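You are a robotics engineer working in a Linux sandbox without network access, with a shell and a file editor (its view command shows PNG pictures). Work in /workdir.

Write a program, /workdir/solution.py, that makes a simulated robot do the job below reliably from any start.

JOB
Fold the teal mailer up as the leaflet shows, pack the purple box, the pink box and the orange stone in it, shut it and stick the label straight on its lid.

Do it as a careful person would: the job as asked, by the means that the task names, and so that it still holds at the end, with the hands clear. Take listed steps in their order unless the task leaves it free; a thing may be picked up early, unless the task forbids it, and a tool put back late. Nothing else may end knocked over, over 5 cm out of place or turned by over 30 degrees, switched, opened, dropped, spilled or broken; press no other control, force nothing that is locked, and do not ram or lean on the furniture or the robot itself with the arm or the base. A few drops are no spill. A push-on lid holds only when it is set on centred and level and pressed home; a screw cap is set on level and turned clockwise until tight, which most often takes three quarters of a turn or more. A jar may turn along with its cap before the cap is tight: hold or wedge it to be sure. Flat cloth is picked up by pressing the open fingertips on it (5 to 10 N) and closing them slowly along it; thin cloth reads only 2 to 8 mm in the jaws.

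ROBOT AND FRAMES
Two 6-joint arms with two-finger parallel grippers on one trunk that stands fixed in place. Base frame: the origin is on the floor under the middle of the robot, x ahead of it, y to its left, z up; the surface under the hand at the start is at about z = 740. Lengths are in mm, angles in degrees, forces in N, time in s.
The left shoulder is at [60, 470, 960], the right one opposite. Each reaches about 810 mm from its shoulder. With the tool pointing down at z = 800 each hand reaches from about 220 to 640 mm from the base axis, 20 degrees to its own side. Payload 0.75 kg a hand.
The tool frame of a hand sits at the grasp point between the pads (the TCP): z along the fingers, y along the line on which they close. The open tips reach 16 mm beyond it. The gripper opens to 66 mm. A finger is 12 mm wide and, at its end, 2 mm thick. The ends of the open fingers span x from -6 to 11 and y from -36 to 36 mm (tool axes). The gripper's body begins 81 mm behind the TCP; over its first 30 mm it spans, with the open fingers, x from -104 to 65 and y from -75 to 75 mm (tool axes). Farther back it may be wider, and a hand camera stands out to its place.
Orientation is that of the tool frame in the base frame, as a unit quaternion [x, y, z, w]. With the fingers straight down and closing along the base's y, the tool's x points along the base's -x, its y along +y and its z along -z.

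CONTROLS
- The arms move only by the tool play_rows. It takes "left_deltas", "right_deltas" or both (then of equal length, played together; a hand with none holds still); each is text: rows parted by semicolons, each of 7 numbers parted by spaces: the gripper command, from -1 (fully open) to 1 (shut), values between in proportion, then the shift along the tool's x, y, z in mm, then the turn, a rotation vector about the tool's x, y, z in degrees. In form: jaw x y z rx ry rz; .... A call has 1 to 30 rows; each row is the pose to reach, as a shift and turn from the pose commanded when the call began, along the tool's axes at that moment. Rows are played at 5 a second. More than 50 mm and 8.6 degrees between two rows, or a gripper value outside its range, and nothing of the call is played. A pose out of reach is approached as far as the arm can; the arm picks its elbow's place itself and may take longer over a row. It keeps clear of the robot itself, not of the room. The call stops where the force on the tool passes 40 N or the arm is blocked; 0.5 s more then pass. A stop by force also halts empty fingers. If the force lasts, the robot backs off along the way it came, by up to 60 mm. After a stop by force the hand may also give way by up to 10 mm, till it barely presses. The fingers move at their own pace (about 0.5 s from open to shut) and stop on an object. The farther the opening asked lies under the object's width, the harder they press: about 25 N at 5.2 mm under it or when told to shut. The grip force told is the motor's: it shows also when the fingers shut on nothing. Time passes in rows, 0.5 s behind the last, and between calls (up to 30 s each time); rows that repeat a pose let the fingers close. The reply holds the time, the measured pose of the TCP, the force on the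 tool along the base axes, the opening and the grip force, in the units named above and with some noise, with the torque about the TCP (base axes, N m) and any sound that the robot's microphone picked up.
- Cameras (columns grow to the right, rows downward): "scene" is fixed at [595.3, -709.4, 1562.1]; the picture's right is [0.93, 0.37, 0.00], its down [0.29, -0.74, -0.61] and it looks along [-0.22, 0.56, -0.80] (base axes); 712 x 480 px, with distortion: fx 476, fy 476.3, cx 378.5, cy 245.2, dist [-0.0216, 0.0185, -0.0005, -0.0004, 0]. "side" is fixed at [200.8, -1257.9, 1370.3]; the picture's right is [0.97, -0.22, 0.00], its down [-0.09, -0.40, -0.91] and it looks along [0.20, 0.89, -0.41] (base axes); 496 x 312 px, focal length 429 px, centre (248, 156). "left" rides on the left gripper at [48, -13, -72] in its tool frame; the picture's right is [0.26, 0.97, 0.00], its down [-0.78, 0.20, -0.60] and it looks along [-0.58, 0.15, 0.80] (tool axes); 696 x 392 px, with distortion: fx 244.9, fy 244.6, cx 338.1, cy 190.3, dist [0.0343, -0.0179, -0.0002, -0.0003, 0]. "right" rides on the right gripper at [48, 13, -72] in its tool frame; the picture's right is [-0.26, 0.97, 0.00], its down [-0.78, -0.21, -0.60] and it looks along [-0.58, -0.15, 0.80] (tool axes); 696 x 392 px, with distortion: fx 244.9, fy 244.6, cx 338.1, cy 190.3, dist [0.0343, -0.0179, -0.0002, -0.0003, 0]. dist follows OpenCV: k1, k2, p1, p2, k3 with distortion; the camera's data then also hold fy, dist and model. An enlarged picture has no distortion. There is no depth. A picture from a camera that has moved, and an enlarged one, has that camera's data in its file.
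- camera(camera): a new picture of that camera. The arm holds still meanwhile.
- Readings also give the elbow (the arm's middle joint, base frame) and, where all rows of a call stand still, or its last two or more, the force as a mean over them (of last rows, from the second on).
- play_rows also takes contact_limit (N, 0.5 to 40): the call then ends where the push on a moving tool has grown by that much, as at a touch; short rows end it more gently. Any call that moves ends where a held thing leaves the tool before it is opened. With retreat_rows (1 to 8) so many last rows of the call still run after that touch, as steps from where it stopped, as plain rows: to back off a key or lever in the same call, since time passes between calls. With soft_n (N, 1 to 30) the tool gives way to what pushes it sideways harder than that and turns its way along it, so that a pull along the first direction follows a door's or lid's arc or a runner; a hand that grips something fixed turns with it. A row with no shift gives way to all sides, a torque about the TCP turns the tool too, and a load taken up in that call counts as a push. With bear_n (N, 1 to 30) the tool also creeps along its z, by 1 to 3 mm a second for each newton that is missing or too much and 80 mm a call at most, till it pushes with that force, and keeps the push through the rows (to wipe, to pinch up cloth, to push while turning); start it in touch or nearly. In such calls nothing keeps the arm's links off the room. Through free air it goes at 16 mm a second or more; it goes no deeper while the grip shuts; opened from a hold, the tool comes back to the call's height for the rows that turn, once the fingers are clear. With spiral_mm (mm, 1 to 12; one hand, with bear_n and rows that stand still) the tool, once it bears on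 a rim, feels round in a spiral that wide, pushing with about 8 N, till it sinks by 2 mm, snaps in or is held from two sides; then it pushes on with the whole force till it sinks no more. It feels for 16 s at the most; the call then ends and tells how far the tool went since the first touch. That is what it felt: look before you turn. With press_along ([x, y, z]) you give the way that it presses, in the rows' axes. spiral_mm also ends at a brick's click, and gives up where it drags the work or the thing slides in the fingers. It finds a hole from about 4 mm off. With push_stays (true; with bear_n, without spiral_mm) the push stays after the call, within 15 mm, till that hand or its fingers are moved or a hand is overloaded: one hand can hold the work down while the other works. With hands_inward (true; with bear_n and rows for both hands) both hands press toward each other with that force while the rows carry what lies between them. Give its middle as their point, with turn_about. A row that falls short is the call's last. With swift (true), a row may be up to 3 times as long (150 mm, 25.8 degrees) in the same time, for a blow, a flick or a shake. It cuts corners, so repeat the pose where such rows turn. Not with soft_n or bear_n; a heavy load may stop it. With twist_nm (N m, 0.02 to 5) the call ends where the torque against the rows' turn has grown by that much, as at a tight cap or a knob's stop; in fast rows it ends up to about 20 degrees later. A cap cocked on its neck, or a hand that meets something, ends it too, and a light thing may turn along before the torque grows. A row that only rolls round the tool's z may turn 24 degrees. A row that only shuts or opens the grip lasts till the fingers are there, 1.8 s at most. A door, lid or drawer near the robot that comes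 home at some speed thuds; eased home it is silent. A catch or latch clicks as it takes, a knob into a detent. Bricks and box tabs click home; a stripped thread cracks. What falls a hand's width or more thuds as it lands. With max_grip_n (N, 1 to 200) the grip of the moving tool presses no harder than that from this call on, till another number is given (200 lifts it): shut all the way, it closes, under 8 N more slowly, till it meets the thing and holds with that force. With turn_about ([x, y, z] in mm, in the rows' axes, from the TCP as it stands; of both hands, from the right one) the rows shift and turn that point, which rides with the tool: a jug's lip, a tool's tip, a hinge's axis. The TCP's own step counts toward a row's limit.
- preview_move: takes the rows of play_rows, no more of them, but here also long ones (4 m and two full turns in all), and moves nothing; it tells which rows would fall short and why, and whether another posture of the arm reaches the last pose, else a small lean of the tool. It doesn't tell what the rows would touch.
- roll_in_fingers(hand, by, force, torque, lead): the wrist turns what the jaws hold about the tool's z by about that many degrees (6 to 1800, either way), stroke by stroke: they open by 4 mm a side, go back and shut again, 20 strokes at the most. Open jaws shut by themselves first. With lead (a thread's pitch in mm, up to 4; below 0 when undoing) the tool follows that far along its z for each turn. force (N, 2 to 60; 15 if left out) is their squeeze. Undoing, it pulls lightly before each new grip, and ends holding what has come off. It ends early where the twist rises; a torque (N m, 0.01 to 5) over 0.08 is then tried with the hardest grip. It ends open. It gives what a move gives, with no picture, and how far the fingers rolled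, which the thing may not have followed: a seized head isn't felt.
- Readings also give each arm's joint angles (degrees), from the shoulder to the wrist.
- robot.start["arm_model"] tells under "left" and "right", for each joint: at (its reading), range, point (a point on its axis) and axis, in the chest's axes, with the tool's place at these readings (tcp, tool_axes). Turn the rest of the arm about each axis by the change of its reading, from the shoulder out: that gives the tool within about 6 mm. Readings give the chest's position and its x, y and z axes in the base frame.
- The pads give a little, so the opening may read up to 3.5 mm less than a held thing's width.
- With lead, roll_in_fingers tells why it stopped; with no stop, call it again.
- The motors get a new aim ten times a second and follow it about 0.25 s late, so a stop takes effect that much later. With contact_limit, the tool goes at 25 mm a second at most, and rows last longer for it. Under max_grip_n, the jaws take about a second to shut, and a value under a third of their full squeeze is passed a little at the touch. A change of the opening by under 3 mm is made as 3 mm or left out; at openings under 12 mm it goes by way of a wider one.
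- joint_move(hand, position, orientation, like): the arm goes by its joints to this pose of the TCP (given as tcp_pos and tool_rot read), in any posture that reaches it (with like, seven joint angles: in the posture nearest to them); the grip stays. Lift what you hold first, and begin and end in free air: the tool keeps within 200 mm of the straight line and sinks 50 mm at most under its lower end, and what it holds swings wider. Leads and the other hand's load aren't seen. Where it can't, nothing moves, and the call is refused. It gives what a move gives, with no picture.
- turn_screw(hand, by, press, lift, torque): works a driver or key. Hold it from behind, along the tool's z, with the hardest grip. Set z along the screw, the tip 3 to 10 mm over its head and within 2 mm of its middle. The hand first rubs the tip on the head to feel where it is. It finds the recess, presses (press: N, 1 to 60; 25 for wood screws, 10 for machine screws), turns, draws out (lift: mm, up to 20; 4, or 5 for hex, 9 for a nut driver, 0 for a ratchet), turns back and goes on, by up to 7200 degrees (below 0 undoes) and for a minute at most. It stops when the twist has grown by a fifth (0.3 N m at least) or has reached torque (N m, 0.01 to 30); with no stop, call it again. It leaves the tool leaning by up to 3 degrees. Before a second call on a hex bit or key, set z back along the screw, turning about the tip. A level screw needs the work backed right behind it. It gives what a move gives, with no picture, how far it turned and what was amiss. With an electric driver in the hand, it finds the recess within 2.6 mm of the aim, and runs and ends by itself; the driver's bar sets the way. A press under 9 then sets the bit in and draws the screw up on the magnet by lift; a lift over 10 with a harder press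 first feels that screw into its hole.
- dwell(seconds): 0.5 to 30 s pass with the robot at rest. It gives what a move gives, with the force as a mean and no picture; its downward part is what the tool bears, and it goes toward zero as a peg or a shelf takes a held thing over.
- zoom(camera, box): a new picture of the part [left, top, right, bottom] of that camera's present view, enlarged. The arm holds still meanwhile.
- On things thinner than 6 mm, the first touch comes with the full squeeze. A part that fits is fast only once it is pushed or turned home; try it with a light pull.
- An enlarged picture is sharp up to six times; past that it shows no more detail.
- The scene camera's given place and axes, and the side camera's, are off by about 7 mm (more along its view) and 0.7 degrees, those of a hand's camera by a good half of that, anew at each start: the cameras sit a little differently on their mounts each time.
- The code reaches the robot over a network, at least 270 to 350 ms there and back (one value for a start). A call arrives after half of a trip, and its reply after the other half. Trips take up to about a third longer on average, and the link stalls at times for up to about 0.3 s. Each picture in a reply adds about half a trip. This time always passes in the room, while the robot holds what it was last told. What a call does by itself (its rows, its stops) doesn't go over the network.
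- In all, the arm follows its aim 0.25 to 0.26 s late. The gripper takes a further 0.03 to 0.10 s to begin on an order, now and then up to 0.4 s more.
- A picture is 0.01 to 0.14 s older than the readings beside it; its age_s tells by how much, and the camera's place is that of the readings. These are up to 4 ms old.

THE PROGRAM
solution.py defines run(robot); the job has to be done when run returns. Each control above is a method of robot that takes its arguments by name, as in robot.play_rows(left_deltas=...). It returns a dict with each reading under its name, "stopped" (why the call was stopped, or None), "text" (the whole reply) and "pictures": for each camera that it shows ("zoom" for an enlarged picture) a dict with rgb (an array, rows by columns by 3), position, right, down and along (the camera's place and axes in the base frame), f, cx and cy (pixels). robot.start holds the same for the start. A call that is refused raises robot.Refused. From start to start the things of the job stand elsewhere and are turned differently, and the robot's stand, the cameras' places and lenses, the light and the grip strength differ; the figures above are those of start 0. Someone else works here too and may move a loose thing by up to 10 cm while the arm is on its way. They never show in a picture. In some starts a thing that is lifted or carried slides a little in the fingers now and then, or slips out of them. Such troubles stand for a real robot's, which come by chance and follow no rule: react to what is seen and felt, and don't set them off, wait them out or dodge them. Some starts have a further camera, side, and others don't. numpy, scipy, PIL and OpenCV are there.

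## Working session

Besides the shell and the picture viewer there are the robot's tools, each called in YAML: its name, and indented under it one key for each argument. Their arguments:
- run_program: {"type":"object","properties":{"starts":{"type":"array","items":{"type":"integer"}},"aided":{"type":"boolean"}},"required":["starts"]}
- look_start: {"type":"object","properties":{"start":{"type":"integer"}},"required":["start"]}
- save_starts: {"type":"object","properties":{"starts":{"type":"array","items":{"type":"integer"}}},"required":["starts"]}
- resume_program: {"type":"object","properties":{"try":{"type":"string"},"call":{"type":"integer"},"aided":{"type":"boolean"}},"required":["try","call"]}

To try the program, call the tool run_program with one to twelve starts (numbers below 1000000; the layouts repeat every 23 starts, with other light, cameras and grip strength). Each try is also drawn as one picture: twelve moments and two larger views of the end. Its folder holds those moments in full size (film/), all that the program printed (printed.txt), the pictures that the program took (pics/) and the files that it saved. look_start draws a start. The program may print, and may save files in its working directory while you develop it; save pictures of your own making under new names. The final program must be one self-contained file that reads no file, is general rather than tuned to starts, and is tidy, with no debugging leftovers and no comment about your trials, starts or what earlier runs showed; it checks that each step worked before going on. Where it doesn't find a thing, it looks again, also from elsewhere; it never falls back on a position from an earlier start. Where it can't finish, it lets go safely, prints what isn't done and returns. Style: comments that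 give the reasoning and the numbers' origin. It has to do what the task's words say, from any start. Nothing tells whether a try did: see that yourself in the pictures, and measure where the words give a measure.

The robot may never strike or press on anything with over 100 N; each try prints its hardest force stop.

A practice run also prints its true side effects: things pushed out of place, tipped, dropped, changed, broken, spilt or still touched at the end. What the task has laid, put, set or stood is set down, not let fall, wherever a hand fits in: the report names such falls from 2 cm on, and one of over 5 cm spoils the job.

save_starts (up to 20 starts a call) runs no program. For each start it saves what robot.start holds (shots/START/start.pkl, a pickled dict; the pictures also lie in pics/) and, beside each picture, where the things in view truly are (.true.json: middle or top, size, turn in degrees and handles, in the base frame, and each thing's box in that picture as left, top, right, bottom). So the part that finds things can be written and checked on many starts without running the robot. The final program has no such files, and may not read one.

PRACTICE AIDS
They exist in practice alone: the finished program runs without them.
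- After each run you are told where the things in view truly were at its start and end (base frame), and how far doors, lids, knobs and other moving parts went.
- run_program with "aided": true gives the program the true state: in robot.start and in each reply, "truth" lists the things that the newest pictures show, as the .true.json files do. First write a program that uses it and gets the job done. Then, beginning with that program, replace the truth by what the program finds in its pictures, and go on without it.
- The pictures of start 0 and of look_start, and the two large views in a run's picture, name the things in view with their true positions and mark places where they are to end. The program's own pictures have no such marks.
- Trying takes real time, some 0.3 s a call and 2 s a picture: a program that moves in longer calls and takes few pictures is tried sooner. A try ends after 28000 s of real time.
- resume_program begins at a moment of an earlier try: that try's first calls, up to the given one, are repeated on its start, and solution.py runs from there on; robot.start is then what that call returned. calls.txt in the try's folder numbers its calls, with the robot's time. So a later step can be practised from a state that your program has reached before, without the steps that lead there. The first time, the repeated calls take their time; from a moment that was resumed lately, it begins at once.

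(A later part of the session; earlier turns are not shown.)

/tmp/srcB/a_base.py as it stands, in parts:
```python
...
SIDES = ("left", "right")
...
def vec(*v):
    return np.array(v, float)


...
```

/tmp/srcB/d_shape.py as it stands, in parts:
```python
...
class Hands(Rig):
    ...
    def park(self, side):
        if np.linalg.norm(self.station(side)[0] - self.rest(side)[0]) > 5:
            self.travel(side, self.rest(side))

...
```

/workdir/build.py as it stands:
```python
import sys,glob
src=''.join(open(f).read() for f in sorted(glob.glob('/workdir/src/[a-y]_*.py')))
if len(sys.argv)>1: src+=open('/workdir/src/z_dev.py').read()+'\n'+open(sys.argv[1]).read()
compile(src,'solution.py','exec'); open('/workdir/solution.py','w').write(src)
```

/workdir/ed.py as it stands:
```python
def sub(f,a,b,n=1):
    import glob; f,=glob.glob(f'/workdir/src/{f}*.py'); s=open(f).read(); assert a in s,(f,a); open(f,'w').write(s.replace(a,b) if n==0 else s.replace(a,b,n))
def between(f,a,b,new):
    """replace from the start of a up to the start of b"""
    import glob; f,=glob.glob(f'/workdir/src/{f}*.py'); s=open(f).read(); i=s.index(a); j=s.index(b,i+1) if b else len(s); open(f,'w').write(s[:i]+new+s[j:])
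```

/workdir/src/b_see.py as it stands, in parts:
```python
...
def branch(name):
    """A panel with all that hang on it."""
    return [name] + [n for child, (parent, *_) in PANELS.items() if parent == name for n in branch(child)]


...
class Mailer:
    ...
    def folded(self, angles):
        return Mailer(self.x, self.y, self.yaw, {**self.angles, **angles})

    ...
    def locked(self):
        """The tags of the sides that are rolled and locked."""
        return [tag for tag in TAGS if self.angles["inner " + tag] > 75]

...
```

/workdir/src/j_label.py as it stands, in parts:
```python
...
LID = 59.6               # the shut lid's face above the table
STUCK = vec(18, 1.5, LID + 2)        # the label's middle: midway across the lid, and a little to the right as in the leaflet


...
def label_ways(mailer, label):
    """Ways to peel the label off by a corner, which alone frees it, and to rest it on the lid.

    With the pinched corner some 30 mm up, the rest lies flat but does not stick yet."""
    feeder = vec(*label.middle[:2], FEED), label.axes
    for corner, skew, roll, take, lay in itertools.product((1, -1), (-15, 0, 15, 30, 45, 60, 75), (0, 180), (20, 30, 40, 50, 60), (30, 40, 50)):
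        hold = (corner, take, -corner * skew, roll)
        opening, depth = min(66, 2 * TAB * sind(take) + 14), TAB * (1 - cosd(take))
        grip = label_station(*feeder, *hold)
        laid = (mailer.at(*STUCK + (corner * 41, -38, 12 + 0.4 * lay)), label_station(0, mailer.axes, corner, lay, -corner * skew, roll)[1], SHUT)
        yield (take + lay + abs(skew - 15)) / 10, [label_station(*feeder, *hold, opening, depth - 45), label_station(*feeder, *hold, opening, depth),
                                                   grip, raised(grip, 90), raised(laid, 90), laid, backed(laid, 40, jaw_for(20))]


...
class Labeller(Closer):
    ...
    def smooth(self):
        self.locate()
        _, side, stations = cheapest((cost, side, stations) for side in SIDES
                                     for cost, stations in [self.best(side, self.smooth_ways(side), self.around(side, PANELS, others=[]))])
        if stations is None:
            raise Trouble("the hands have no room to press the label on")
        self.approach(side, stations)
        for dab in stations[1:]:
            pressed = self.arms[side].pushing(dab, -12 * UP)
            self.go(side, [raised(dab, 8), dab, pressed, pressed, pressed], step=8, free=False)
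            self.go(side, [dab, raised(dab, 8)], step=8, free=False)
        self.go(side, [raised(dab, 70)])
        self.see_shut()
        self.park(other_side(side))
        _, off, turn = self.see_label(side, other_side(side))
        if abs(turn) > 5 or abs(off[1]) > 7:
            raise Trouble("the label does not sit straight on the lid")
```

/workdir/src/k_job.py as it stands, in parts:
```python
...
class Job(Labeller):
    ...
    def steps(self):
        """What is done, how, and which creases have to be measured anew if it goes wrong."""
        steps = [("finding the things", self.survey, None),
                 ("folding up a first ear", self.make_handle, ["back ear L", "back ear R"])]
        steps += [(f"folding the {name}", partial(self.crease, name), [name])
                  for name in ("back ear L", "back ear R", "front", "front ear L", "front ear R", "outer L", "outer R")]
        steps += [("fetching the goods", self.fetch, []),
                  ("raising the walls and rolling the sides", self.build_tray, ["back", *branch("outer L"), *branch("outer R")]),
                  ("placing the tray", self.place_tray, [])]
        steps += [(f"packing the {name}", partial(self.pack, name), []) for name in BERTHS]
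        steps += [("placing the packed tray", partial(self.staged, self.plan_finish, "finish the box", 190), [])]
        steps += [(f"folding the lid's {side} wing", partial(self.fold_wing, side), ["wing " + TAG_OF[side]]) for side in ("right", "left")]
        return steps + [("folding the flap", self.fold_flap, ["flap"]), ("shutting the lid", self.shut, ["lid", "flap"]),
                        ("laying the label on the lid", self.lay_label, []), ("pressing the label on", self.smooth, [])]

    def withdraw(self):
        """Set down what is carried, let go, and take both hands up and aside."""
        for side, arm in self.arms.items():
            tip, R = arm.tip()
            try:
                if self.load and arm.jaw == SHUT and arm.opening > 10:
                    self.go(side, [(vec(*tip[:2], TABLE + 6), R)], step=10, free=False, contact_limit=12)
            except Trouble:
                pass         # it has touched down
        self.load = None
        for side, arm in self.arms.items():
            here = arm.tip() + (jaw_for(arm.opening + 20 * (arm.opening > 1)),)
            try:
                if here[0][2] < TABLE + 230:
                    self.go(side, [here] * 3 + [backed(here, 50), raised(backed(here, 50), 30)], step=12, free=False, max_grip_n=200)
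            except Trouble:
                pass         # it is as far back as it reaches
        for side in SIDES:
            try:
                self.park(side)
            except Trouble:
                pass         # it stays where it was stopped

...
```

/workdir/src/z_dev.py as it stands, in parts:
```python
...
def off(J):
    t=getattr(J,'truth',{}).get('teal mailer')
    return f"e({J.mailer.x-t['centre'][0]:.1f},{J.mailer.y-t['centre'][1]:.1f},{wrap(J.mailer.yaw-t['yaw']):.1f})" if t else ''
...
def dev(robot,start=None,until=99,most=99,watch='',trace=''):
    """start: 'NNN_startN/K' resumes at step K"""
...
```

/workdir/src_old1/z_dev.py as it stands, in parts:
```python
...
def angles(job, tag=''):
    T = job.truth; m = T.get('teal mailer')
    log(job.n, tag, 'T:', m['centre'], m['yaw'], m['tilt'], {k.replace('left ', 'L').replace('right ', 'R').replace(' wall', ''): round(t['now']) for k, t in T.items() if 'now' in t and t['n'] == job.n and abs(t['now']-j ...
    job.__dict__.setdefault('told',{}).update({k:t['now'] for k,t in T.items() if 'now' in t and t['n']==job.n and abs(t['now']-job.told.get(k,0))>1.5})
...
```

View /workdir/m.png

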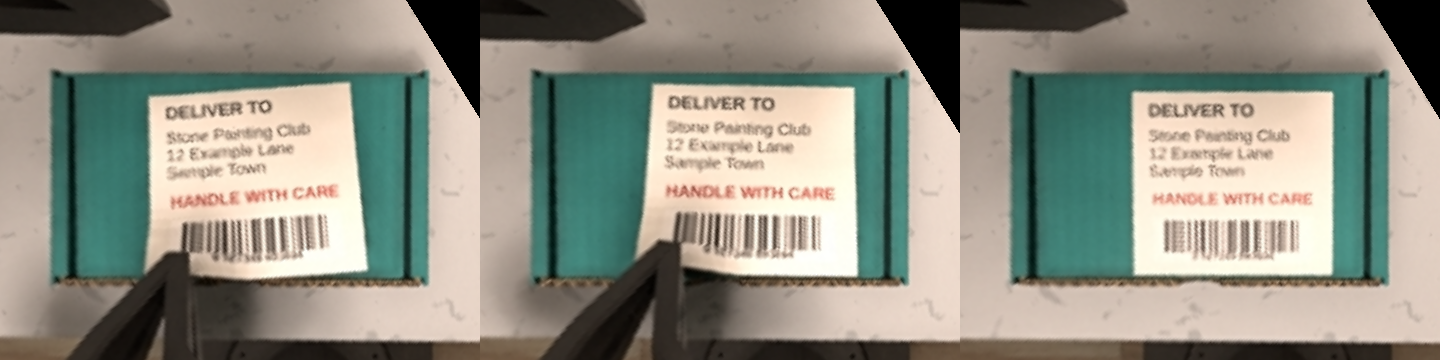

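```bash
cd /workdir && cat > /tmp/e.py <<'E'
from ed import *
sub('j_','''STUCK = vec(18, 1.5, LID + 2)        # the label's middle: midway across the lid, and a little to the right as in the leaflet
''','''# The label's middle: a little to the right as in the leaflet, and 2 mm behind the lid's middle, as tacking draws it forward.
STUCK = vec(18, 4, LID + 2)
''')
sub('j_','abs(off[1]) > 7','abs(off[1] + 2) > 7')
sub('j_','(corner * 41, -38, 12 + 0.4 * lay)','(corner * 41, -37, 12 + 0.4 * lay)')
E
PYTHONPATH=. python3 /tmp/e.py; cat src/h_fold.py
```

```text
# ---------------------------------------------------------------- folding the tray

# How far each crease is bent so that it springs back to where it is wanted: the ears upright, the sides
# half way up, the wings just past square. The front wall goes no farther, as its ears then meet the sides.
PEAKS = {"front": 142, "front ear": 163, "back ear": 170, "outer": 82, "wing": 172}
PROP = vec(45, 0, -89)      # the middle of the camera's housing where it faces the fingertips, from these
RAKED = 7                   # from this angle on, a fingertip gets under an edge


def peak_of(name):
    return PEAKS.get(name) or PEAKS[name[:-2]]


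def rest_after(peak):
    """The angle that a crease springs back to, as measured on the ears and walls."""
    return 0.56 * (peak - 6.5)


def rest_of(name):
    """Where a panel should stand once it is creased. A side's other two creases take 10 degrees of its bend."""
    return rest_after(peak_of(name) - 10 * ("outer" in name))


def swung(mailer, name):
    """The mailer at some moments while this crease is bent."""
    return [mailer.folded({name: a}) for a in np.linspace(mailer.angles[name], peak_of(name), 8)]


def all_points(stations):
    return np.vstack([np.vstack(hand_points(station)) for station in stations])


class Edge:
    """A free edge of the flat blank: the panel that folds, a point of its crease, the way out, and how far the edge is."""

    def __init__(self, mailer, name, along):
        _, crease, out, _ = PANELS[name]
        self.aside = abs(along) * (name == "front")
        self.length = {"front": 57.4, "outer": 121.9}.get(name.split(" ")[0], 49.5)
        self.width = 182 if name == "front" else 54
        # The angle at which a finger is set under it. A flat edge is lifted for that, so there is height to spare.
        self.start = max(mailer.angles[name], np.degrees((13 if mailer.angles[name] >= RAKED else 17) / self.length))
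        self.crease, self.out = mailer.at(*(crease + along * np.abs(cross(out, UP)))), mailer.axes @ out

    def way(self, angle):
        return self.out * cosd(angle) + UP * sind(angle)

    def at(self, radius, angle, off=0.0):
        """A point off the panel's outer face."""
        return self.crease + UP * CARD / 2 + radius * self.way(angle) + (CARD / 2 + off) * self.way(angle - 90)


def edges(mailer, name):
    """Places to work on a panel's edge: the middle of an ear's straight end, both sides of the front wall's notch."""
    return [Edge(mailer, name, along) for along in ((-65, -42, -20, 20, 42, 65) if name == "front" else (75,) if "ear" in name else (-25, 0, 25))]


def rake_stations(edge, slant, roll, tilt):
    def grip(opening, rise):
        """The outer tip on the table just beyond the edge, and the inner one this far above the card."""
        R = leaning(edge.out, np.degrees(np.arcsin((CARD + rise) / opening)), slant, roll)
        outer = edge.at(edge.length + 4.5, 0) + UP * low_corner(R)
        return outer - R[:, 1] * np.sign(R[:, 1] @ edge.out) * opening / 2, R, jaw_for(opening)

    start, tip_up = grip(66, 0.3), turned(cross(edge.out, UP) * tilt)
    closing = [grip(66 - 3.2 * k, rise) for k, rise in enumerate((-0.5, -0.9, -1.2, -1.5, -1.7, -1.9), 1)]
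    tip, R, jaw = closing[3]
    return [raised(start, 45), start] + closing + [(edge.crease + tip_up @ (tip - edge.crease), tip_up @ R, jaw)]


def sweep_stations(edge, peak, R, opening):
    outward = R[:, 1] * np.sign(R[:, 1] @ edge.out)
    finger = np.degrees(np.arctan2(-R[2, 2], -R[:, 2] @ edge.out))
    lowest = TABLE + 2 + low_corner(R)

    def station(angle):
        """The edge lies on the outer finger's pad, until the panel stands steeper than the finger and its tip takes over."""
        if angle >= finger:
            tip = edge.at(edge.length - 14, angle)
        else:
            tip = edge.at(edge.length, angle)
            tip = tip + R[:, 2] * min((tip[2] - lowest) / -R[2, 2], np.interp(angle - edge.start, [15, 45], [11, 14]))
        return tip - outward * opening / 2, R, jaw_for(opening)

    arc = [station(a) for a in np.linspace(edge.start, peak, int(abs(peak - edge.start) * edge.length / 500) + 2)]
    # The finger comes down 10 mm beyond where the edge would be if it lay flat.
    outside = (arc[0][0] + edge.out * (10 + opening / 2 * (outward @ -edge.out) + (edge.at(edge.length, 0) - arc[0][0]) @ edge.out),) + arc[0][1:]
    return [raised(outside, 50), outside] + arc


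def sweep_ways(mailer, name):
    for edge, lean, slant, roll in itertools.product(edges(mailer, name), (30, 20), (0, -15, 15, -30, 30), (0, 180)):
        # A flat edge is only just caught by a steep finger, and tends to slide off it.
        yield ((30 - lean) * (0.5 if mailer.angles[name] >= RAKED else 2) + abs(slant) / 5 + edge.aside / 6,
               sweep_stations(edge, peak_of(name), leaning(edge.out, lean, slant, roll), 50 if lean == 30 else 66))


def front_ways(mailer, angle=82):
    """Ways to hold the front wall, nearly upright: left to itself it sinks back a little each time that it is held."""
    for cost, stations in pinch_ways(mailer, "front"):
        yield cost, stations + [carried(stations[1], "front", mailer, mailer.folded({"front": angle}))]


def hoisted(mailer, station, spot):
    """The station of a hand that holds the blank, once it has tipped it about the flap's end till the spot is 28 mm up."""
    hinge = mailer.at(0, 264, 0)
    Q = turned(mailer.axes[:, 0] * np.degrees(28 / (mailer.local(spot)[1] - 264)))
    return hinge + Q @ (station[0] - hinge), Q @ station[1], SHUT


def touching(mailer, name, spot, R):
    """The station at which the shut fingers, with their tips over this spot, just touch the panel's outer face."""
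    Q, t = mailer.frames()[name]
    local = np.vstack([FINGER.points, FINGER.points * (1, -1, 1)]) @ R.T @ Q + (*spot, 0)
    depth = local[inside(PANELS[name][3], local[:, :2]), 2].max()
    return t + Q @ vec(*spot, -CARD / 2 - depth), R, SHUT


def ear_ways(mailer, name):
    """Ways to push an ear of the upright front wall round with the shut fingers."""
    s = TAGS[name[-1]]
    shapes = [mailer.folded({name: a}) for a in np.linspace(mailer.angles[name] - 25, peak_of(name), 14)]
    for lean, slant, roll in itertools.product((0, 12, 24), (0, -10), range(0, 360, 45)):
        arc = [touching(shape, name, (s * 130, -80), leaning(s * mailer.axes[:, 0], lean, s * slant, roll)) for shape in shapes]
        yield lean / 3 + abs(slant) / 3, [raised(arc[0], 50)] + arc


def rising(mailer, tag):
    """The mailer at some moments while the back wall is swung up by this ear."""
    name, start = "back ear " + tag, mailer.angles["back"]
    return [mailer.folded({"back": start + f * (89 - start), name: mailer.angles[name] * (1 - f) + 88 * f}) for f in np.linspace(0, 1, 11)]


def bend_ways(mailer, tag):
    """Ways to pinch a back ear near its end and swing the back wall up by it. The hand turns with the ear until that
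    is over the crease. Then it need only press down, and the ear turns between the pads, 6 mm from their ends."""
    name, start, shapes = "back ear " + tag, mailer.angles["back"], rising(mailer, tag)
    lids = [card_points(shape, ["back", *branch("lid")]) for shape in (shapes[0], shapes[-1])]

    def station(shape, lean, roll):
        normal = shape.frames()[name][0][:, 2]
        R = tool_axes(np.cross(normal, np.cross(normal, turned(mailer.axes[:, 0] * lean) @ UP)), normal) @ about_z(roll)
        return shape.on(name, TAGS[tag] * 131, 71) + 6 * R[:, 2], R, SHUT

    for first, last, roll in itertools.product(range(-30, 21, 10), (20, 25, 30, 40), (0, 180)):
        if 35 <= start + last - first <= 70 and last >= first:
            arc = [station(shape, min(first + shape.angles["back"] - start, last), roll) for shape in shapes]
            grip = backed(arc[0], 0, jaw_for(36))
            # At the end the hand leans just clear of the upright lid, and may brush the front ear.
            if min(hand_distance(grip, lids[0]), hand_distance(arc[-1], lids[1])) >= 8:
                yield abs(start + last - first - 55) / 2 + (last - 20) / 2, [backed(grip, 55), grip] + arc[1:]


def brace_ways(mailer, tag, more):
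    """Ways to bring the half raised back wall upright such that the hand's camera ends up just outside
    the front wall's brim. That one hand then holds both walls.

    The wall first goes as far as its ears let it. There the hand leans on by 5 degrees, which lowers the camera
    past the brim, and then it eases the wall back by as much."""
    name = "back ear " + tag
    braced = mailer.folded({"back": 87.5, "front": 86 + more, name: 88})
    stopped = braced.folded({"back": 92.5})
    brim = braced.on("front", braced.local(braced.on(name, TAGS[tag] * 106, 80))[0], -110, -CARD / 2)
    for lean in (45, 48, 43):
        R = tool_axes(mailer.axes[:, 1] * sind(lean) - UP * cosd(lean), -mailer.axes[:, 0])
        last = (brim - R @ PROP, R, SHUT)
        leant = carried(last, name, braced, stopped)
        steep = (leant[0], turned(mailer.axes[:, 0] * -5) @ leant[1], SHUT)
        arc = [carried(steep, name, stopped, shape) for shape in rising(mailer, tag)]
        grip = backed(arc[0], 0, jaw_for(36))
        yield abs(lean - 45), [backed(grip, 55), grip] + arc[1:] + [steep, leant, last]


def roll_stations(mailer, tag, slant, lean, roll):
    """The inner fingertip pushes the side up, over and down inside; the outer one comes down behind the wall.

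    The hand keeps 8 mm in front of the middle, where the slanted fingers fit in between the walls."""
    s = TAGS[tag]
    out = s * mailer.axes[:, 0]

    def inner_tip(total, lean, depth=0):
        """The inner pad's end and the tool's axes, with the side's end folded over by total."""
        R = leaning(out, lean, s * slant)
        top = min(0.72 * total, 88)
        normal = out * cosd(total) + UP * sind(total)
        x, z = HALF_X - 7 * sind(top) - 43 * sind(total), 59.5 + 7 * cosd(top) + 43 * cosd(total)
        reach = (4.85 + 0.35 * depth) * abs(R[:, 0] @ normal) + (2.2 + 0.39 * depth) * max(0, R[:, 1] @ normal)
        return mailer.at(s * x, -8, z) + normal * (CARD / 2 + reach), R

    def station(pad, R, opening):
        return pad + R[:, 1] * opening / 2, R @ about_z(roll), jaw_for(opening)

    def to_side(pad, R, spare):
        return station(pad, R, min(66, (95 + spare - s * mailer.local(pad)[0]) / (R[:, 1] @ out)))

    # At first the side's edge rides on the finger's back, 14 mm from its end.
    pad, R = inner_tip(0, lean, 14)
    pad = pad - out * 14 * sind(lean)
    stations = [station(pad + 122 * (out * cosd(a) + UP * (sind(a) - 1)), R, 20) for a in np.linspace(mailer.angles["outer " + tag] - 6, 90, 6)]
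    stations += [station(*inner_tip(total, lean), opening) for total, opening in ((20, 45), (40, 66), (60, 66), (80, 66), (94, 66))]
    for total, spare in ((115, 8), (130, 1), (140, 0), (152, 0), (162, 0)):
        stations.append(to_side(*inner_tip(total, np.interp(total, [130, 162], [lean, 4])), spare))
    # Rocking the shut jaws lifts the tabs over the floor and brings them over their slots.
    stations += [(mailer.at(s * 90, -8, z), leaning(out, lean, s * slant, roll), SHUT) for lean, z in ((4, 20), (8, 20), (-4, 20), (-4, 10))]
    return [raised(stations[0], 50)] + stations


def roll_ways(mailer, tag):
    for slant, lean, roll in itertools.product((16, 10, 24), (12, 4, 20), (0, 180)):
        yield abs(slant - 16) / 4 + abs(lean - 12) / 4, roll_stations(mailer, tag, slant, lean, roll)


def rolled(mailer, tag):
    return mailer.folded({"front": 89, "back": 89, **{name: 90 for name in side_panels(tag)}})


def seat_ways(mailer, tag, along):
    s = TAGS[tag]
    for turn, slant, roll in itertools.product((90, 60, 120), (8, 16), (0, 180)):
        station = (mailer.at(s * 87.5, along, 62), leaning(s * mailer.axes[:, 0], 0, s * slant, s * turn + roll), SHUT)
        yield abs(turn - 90) / 10 + slant / 8, [raised(station, 40), station]


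class Folder(Mover):
    prop_offset = 0.0        # how much farther in the front wall is to be propped than the hand's measures suggest

    # ------------------------------------------------------------ creasing

    def rake_ways(self, mailer, name):
        edge, = edges(mailer, name)
        if self.on_table(edge.at(edge.length, 0)) > 14:
            for slant, roll, tilt in itertools.product((0, -10, 10, -20, 20, -30, 30), (0, 180), (38, 31)):
                yield abs(slant) * 0.8 + (38 - tilt), rake_stations(edge, slant, roll, tilt)

    def rake(self, side, name, stations):
        """Pinch a flat ear between a fingertip at its edge and one pressing beyond its crease, and tip it up.

        Only an ear is short enough for that: on a wall the inner tip would wedge itself in the crease."""
        arm, (edge,) = self.arms[side], edges(self.mailer, name)
        _, start, *closing, end = stations
        swing = turn_of(end[1] @ closing[3][1].T)
        self.approach(side, stations)
        self.go(side, [raised(start, 7), start, arm.pushing(start, -3 * UP)], step=5, free=False)
        # The hand levels out as the jaws close, until the inner tip drags the edge against the outer one.
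        # Friction alone then lifts the edge: under 10 N it slips on the pad, over that it rides off the tip.
        for station in closing:
            self.go(side, [arm.pushing(station, -19 * UP - 2.5 * edge.out)] * 2, free=False, max_grip_n=10)
            if arm.opening > 33 * (1 - station[2]) + 0.8 and self.reply[side + "_gripper_force"] > 7:
                break
        hinge = edge.crease + edge.out * (4.5 + min(edge.length - arm.opening, 0)) + UP * CARD
        turns = [turned(unit(swing) * a) for a in np.r_[0, 0, 2, np.linspace(7, np.linalg.norm(swing), 6)]]
        path = [(hinge + Q @ (station[0] - hinge), Q @ station[1], jaw_for(arm.opening - 9)) for Q in turns]
        self.go(side, [arm.pushing(s, -19 * UP) for s in path], turn=8, free=False)
        # The inner tip stays down until the outer one has swung clear of the edge.
        leave = [arm.pushing(s[:2] + (OPEN,), -2 * UP) for s in path[:4:-1]]
        self.go(side, leave + [raised(backed(path[5], 0, OPEN), h) for h in (6, 50)], turn=8, free=False, max_grip_n=200)
        self.mailer = self.mailer.folded({name: rest_after(np.linalg.norm(swing) - 4.5)})
        self.locate(name)
        if self.mailer.angles[name] < RAKED:
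            raise Trouble(f"the edge of the {name} has not come up")

    def press_ways(self, side, mailer):
        home = unit((self.arms[side].points[1] - mailer.at(0, 0, 0)) * (1, 1, 0))
        leans = [(home, 10)] + [(about_z(heading) @ home, lean) for heading in (0, -35, 35) for lean in (25, 40)]
        for x, y, (out, lean), roll in itertools.product((-65, -35, 0, 35, 65), (-20, 31), leans, (0, 90, -90)):
            station = (mailer.at(x, y, CARD + 1), leaning(out, lean, 0, roll), SHUT)
            yield abs(lean - 25) / 5 + abs(x) / 5, [raised(station, 70), station]

    def hoist_under(self, side, stations, holder):
        """Get a finger under an edge that lies flat, while the holder lifts the blank."""
        held = self.arms[holder].tip() + (SHUT,)
        self.go(holder, [hoisted(self.mailer, held, stations[1][0])], step=12, free=False)
        self.go(side, stations[1:2], step=15)
        self.go(side, stations[2:3], step=6, free=False)
        self.go(holder, [held], step=8, free=False)

    def sweep(self, side, name, stations):
        """Push a panel over with the finger that is under its edge. A crease takes about 1 N for each 60 mm of its length."""
        edge = edges(self.mailer, name)[0]
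        angles = np.linspace(edge.start, peak_of(name), len(stations) - 2)
        arc = [self.arms[side].pushing(s, -edge.out * edge.width / 60) for s in stations[2:]]
        self.go(side, arc[:1], step=4, free=False)
        self.go(side, arc[1:], step=12, free=False)
        rest = rest_of(name)
        back = [s for s, a in zip(arc, angles) if a > rest - 600 / edge.length][::-1]
        clear = (back[-1][0] + 22 * edge.way(rest),) + back[-1][1:]
        self.go(side, back[1:] + [clear, raised(clear, 40)], step=15)

    def push_round(self, side, name, stations, start):
        """Push a panel round along an arc that begins at this angle, and go back with it to where it comes to rest."""
        arc = stations[1:]
        self.go(side, arc[:1], step=15)
        self.go(side, arc[1:], step=10, free=False)
        back = [s for s, a in zip(arc, np.linspace(start, peak_of(name), len(arc))) if a > rest_of(name) - 28][::-1]
        self.go(side, back + [backed(back[-1], 50)], step=15)

    def plan_crease(self, mailer, name, side):
        """This hand bends a crease. The other pinches an upright panel, presses on the floor, or does both in turn."""
        def hoisting(holds):
            return [(cost, hold + [hoisted(mailer, hold[-1], edges(mailer, name)[0].crease)] * ("front ear" not in name)) for cost, hold in holds]

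        ways, holder, shapes = list((ear_ways if "front ear" in name else sweep_ways)(mailer, name)), other_side(side), swung(mailer, name)
        if name != "front" and mailer.angles["front"] > 55:
            cost, _, work, pinch = self.pair(side, ways, branch(name), hoisting(front_ways(mailer)), ["front"], shapes)
            return cost, side, work, pinch and pinch[:3], None
        cost, _, work, press = self.pair(side, ways, branch(name), self.press_ways(holder, mailer), [], shapes)
        if work is None or mailer.angles[name] >= RAKED:
            return cost, side, work, None, press
        more, pinch = cheapest(self.best(holder, hoisting(holds), self.around(holder, [*touched, *GOODS], [mailer], work[:3]))
                               for touched, holds in handles(mailer))[:2]
        return cost + more, side, work, pinch and pinch[:2], press

    def crease(self, name):
        """Bend a crease so far that the panel stays up."""
        if self.mailer.angles[name] > rest_of(name) - 10:
            return
        side, work, pinch, press = self.staged(lambda mailer: cheapest(self.plan_crease(mailer, name, side) for side in SIDES),
                                               f"fold the {name}", 65 if name == "front" else 50)
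        holder = other_side(side)
        self.clear(all_points(work))
        self.approach(side, work)
        if pinch:
            self.take_hold(holder, *pinch[:2])
            self.go(holder, pinch[2:], free=False)
        if pinch and "front ear" not in name:
            self.hoist_under(side, work, holder)
        if pinch and press:
            self.let_go(holder)
        if press:
            # The table's friction has to take up the push, which grows with the length of the crease.
            edge = edges(self.mailer, name)[0]
            self.press(holder, press, edge.out * edge.width / 80 - UP * (13 + edge.width / 36))
        else:
            self.bear_down(holder, 10)
        if not pinch:
            self.go(side, work[1:2], step=15, settle=True)
        if "front ear" in name:
            self.push_round(side, name, work, self.mailer.angles[name] - 25)
        else:
            self.sweep(side, name, work)
        self.mailer = self.mailer.folded({name: rest_of(name)})
        (self.lift_off if press else self.let_go)(holder)
        self.locate(name)
        if self.mailer.angles[name] < rest_of(name) - 10:
            raise Trouble(f"the {name} has not stayed up")

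    def make_handle(self):
        """Fold up a back ear, by which the blank can then be lifted and pulled along."""
        plans = []
        for name in ("back ear L", "back ear R"):
            if self.mailer.angles[name] >= RAKED:
                return self.crease(name)
            cost, side, stations = self.either(self.rake_ways(self.mailer, name), GOODS)
            plans.append((cost + min(self.plan_crease(self.mailer.folded({name: 15}), name, s)[0] for s in SIDES), side, name, stations))
        cost, side, name, stations = cheapest(plans)
        if np.isinf(cost):
            raise Trouble("the hands cannot get at either back ear")
        self.clear(all_points(stations))
        self.rake(side, name, stations)
        self.crease(name)

    # ------------------------------------------------------------ raising the back wall, rolling the sides

    def plan_bend(self, mailer, side):
        """This hand bends the back wall. The other holds the front wall, so that the blank stays where it is."""
        tag = TAG_OF[side]
        return self.pair(side, bend_ways(mailer, tag), ["front ear " + tag, *branch("back")], front_ways(mailer, 78), ["front"], rising(mailer, tag)[::-3])

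    def plan_roll(self, mailer, side, others):
        tag = TAG_OF[side]
        return self.best(side, roll_ways(mailer, tag), self.around(side, [*side_panels(tag), "front", *GOODS], [mailer], others))

    def plan_wall(self, mailer, side, ways, others):
        return self.best(side, ways, self.around(side, side_panels(TAG_OF[side]), [mailer], others))

    def plan_tray(self, mailer, holder):
        """This hand's bracing of both walls, with the cost of rolling both sides after that."""
        tag = TAG_OF[holder]
        total, _, work, pinch = self.pair(holder, brace_ways(mailer, tag, self.prop_offset), ["front", "front ear " + tag, *branch("back")],
                                          front_ways(mailer, 92), ["front"], rising(mailer, tag)[::3])
        mailer, held = mailer.folded({"back": 88, "front": 86}), (work or [])[-1:]
        for side in (other_side(holder), holder):
            if total < np.inf:
                total += self.plan_roll(mailer, side, held)[0]
                mailer = rolled(mailer, TAG_OF[side])
                cost, stations = self.plan_wall(mailer, side, wall_ways(mailer, TAG_OF[side]), held)
                total, held = total + cost + self.plan_wall(mailer, side, seat_ways(mailer, TAG_OF[side], -20), held)[0], (stations or [])[-1:]
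        return total, holder, work, pinch

    def take_both(self, side, work, pinch):
        """The other hand takes the front wall and bears down on it, then this one takes the back ear."""
        helper = other_side(side)
        self.approach(side, work)
        self.take_hold(helper, *pinch[:2])
        self.go(helper, pinch[2:], free=False)
        self.bear_down(helper, 15)
        self.take_hold(side, *work[:2])

    def bend_back(self):
        """Crease the back wall, after which it stays half way up."""
        if self.mailer.angles["back"] > 35:
            return
        side, work, pinch = self.staged(lambda mailer: cheapest(self.plan_bend(mailer, side) for side in SIDES), "bend the back wall", 60)
        self.take_both(side, work, pinch)
        angles = np.linspace(self.mailer.angles["back"], 89, len(work) - 1)[1:]
        pulls, presses = np.interp(angles, [0, 20, 45, 80], [1, 2, 3, 1]), np.interp(angles, [20, 50], [1, 13])
        arc = [self.arms[side].pushing(s, -pull * self.mailer.axes[:, 1] - down * UP) for s, pull, down in zip(work[2:], pulls, presses)]
        self.go(side, arc + arc[-1:] * 2, step=5, turn=5, free=False)
        self.let_go(side, opening=16)
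        self.let_go(other_side(side))
        self.mailer = self.mailer.folded({"back": rest_after(90)})
        self.locate("back")
        if self.mailer.angles["back"] <= 35:
            raise Trouble("the back wall has not stayed up")

    def brace(self, side, work, pinch):
        """Hold both walls upright with one hand. The back wall has to be just short of that, or the sides catch on the lid's wings."""
        arm = self.arms[side]
        self.take_both(side, work, pinch)
        # Pressing down keeps the floor on the table, and helps once the hand is in front of the crease.
        *arc, last = work[2:]
        self.go(side, [arm.pushing(s, -min(2 + 1.2 * k, 13) * UP) for k, s in enumerate(arc)], turn=4, free=False)
        self.go(side, [arm.pushing(last, -10 * UP)] * 2, turn=2, free=False)
        self.let_go(other_side(side))
        self.mailer = self.mailer.folded({"back": 89, "front": 84})
        for _ in range(4):
            self.locate("back", "front", sides=[other_side(side)])
            back, front = self.mailer.angles["back"], self.mailer.angles["front"]
            if back + front < 168:
                break
            if 85 < back < 90 and front > 83:
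                return
            goal = self.mailer.folded({"back": 87, "front": back + front - 87})
            self.go(side, [carried(arm.aim(), "back", self.mailer, goal)] * 2, turn=2, free=False)
            self.mailer = goal
        raise Trouble("the walls do not stay upright")

    def roll(self, side):
        """Roll a side over the ears and press its tabs home, while the other hand holds the tray."""
        arm, tag, holder = self.arms[side], TAG_OF[side], [self.station(other_side(side))]
        stations = self.plan_roll(self.mailer, side, holder)[1]
        if stations is None:
            raise Trouble(f"the {side} hand has no room to roll the side")
        self.clicks = 0
        self.travel(side, stations[0])
        self.go(side, stations[1:2], step=15)
        self.go(side, stations[2:-4], step=7, free=False)
        for station in stations[-4:-1]:
            self.go(side, [arm.pushing(station, -6 * UP)] * 4, turn=3, free=False, max_grip_n=200)
        if not 6 < arm.opening < 11:
            raise Trouble(f"the {side} side has not closed over the ears")
        # Eased, the jaws slide down the wall and drag the tabs into their slots.
        self.go(side, [arm.pushing(stations[-1], -14 * UP)] * 4, step=3, free=False, max_grip_n=8)
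        self.let_go(side)
        self.mailer = rolled(self.mailer, tag)
        for along, force in ((-20, 20), (10, 25), (-20, 30)):
            stations = self.plan_wall(self.mailer, side, seat_ways(self.mailer, tag, along), holder)[1]
            if stations:
                above, station = stations
                self.travel(side, above)
                self.go(side, [raised(station, 8)], settle=True)
                self.go(side, [station] + [arm.pushing(station, -f * UP) for f in (force / 2, force, force)], step=5, free=False)
                self.go(side, [station, above], step=10, free=False)
            if self.clicks >= 2:
                return
        raise Trouble(f"the tabs of the {side} side have not clicked home")

    def hold_wall(self, side):
        stations = self.plan_wall(self.mailer, side, wall_ways(self.mailer, TAG_OF[side]), [self.station(other_side(side))])[1]
        if stations is None:
            raise Trouble(f"the {side} hand has no room to hold the tray")
        self.take_hold(side, *stations, 12)
        self.bear_down(side, 10)

    def locked_sides(self):
        return [side for side in SIDES if TAG_OF[side] in self.mailer.locked()]

    def build_tray(self):
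        """The back wall has to be held until one side is locked over its ear."""
        if not self.locked_sides():
            self.bend_back()
            holder, work, pinch = self.staged(lambda mailer: cheapest(self.plan_tray(mailer, side) for side in SIDES), "raise the walls", 75)
            self.brace(holder, work, pinch)
            self.roll(other_side(holder))
            self.hold_wall(other_side(holder))
            self.let_go(holder)
        elif len(self.locked_sides()) == 1:
            self.hold_wall(*self.locked_sides())
        else:
            return
        holder, = self.locked_sides()
        self.locate(sides=[other_side(holder)])
        self.roll(other_side(holder))
        self.let_go(holder)
        self.locate()
```

```bash
cd /workdir && cat > /tmp/e.py <<'E'
from ed import *
sub('h_','''        if self.mailer.angles["back"] > 35:
            return''','''        if self.mailer.angles["back"] > 30:
            return''')
sub('h_','if self.mailer.angles["back"] <= 35:','if self.mailer.angles["back"] <= 30:')
sub('k_','''["back", *branch("outer L"), *branch("outer R")]''','''["back", "front", *branch("outer L"), *branch("outer R")]''')
sub('k_','''        for side in SIDES:
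            try:
                self.park(side)''','''        if self.mailer and not self.mailer.locked():
            self.mailer = self.mailer.folded({name: min(self.mailer.angles[name], rest) for name, rest in (("back", 46), ("front", 72))})
        for side in SIDES:
            try:
                self.park(side)''')
E
PYTHONPATH=. python3 /tmp/e.py; cat > x.py <<'E'
def run(robot): dev(robot,most=3)
E
python3 build.py x.py
```

```text
(no output)
```

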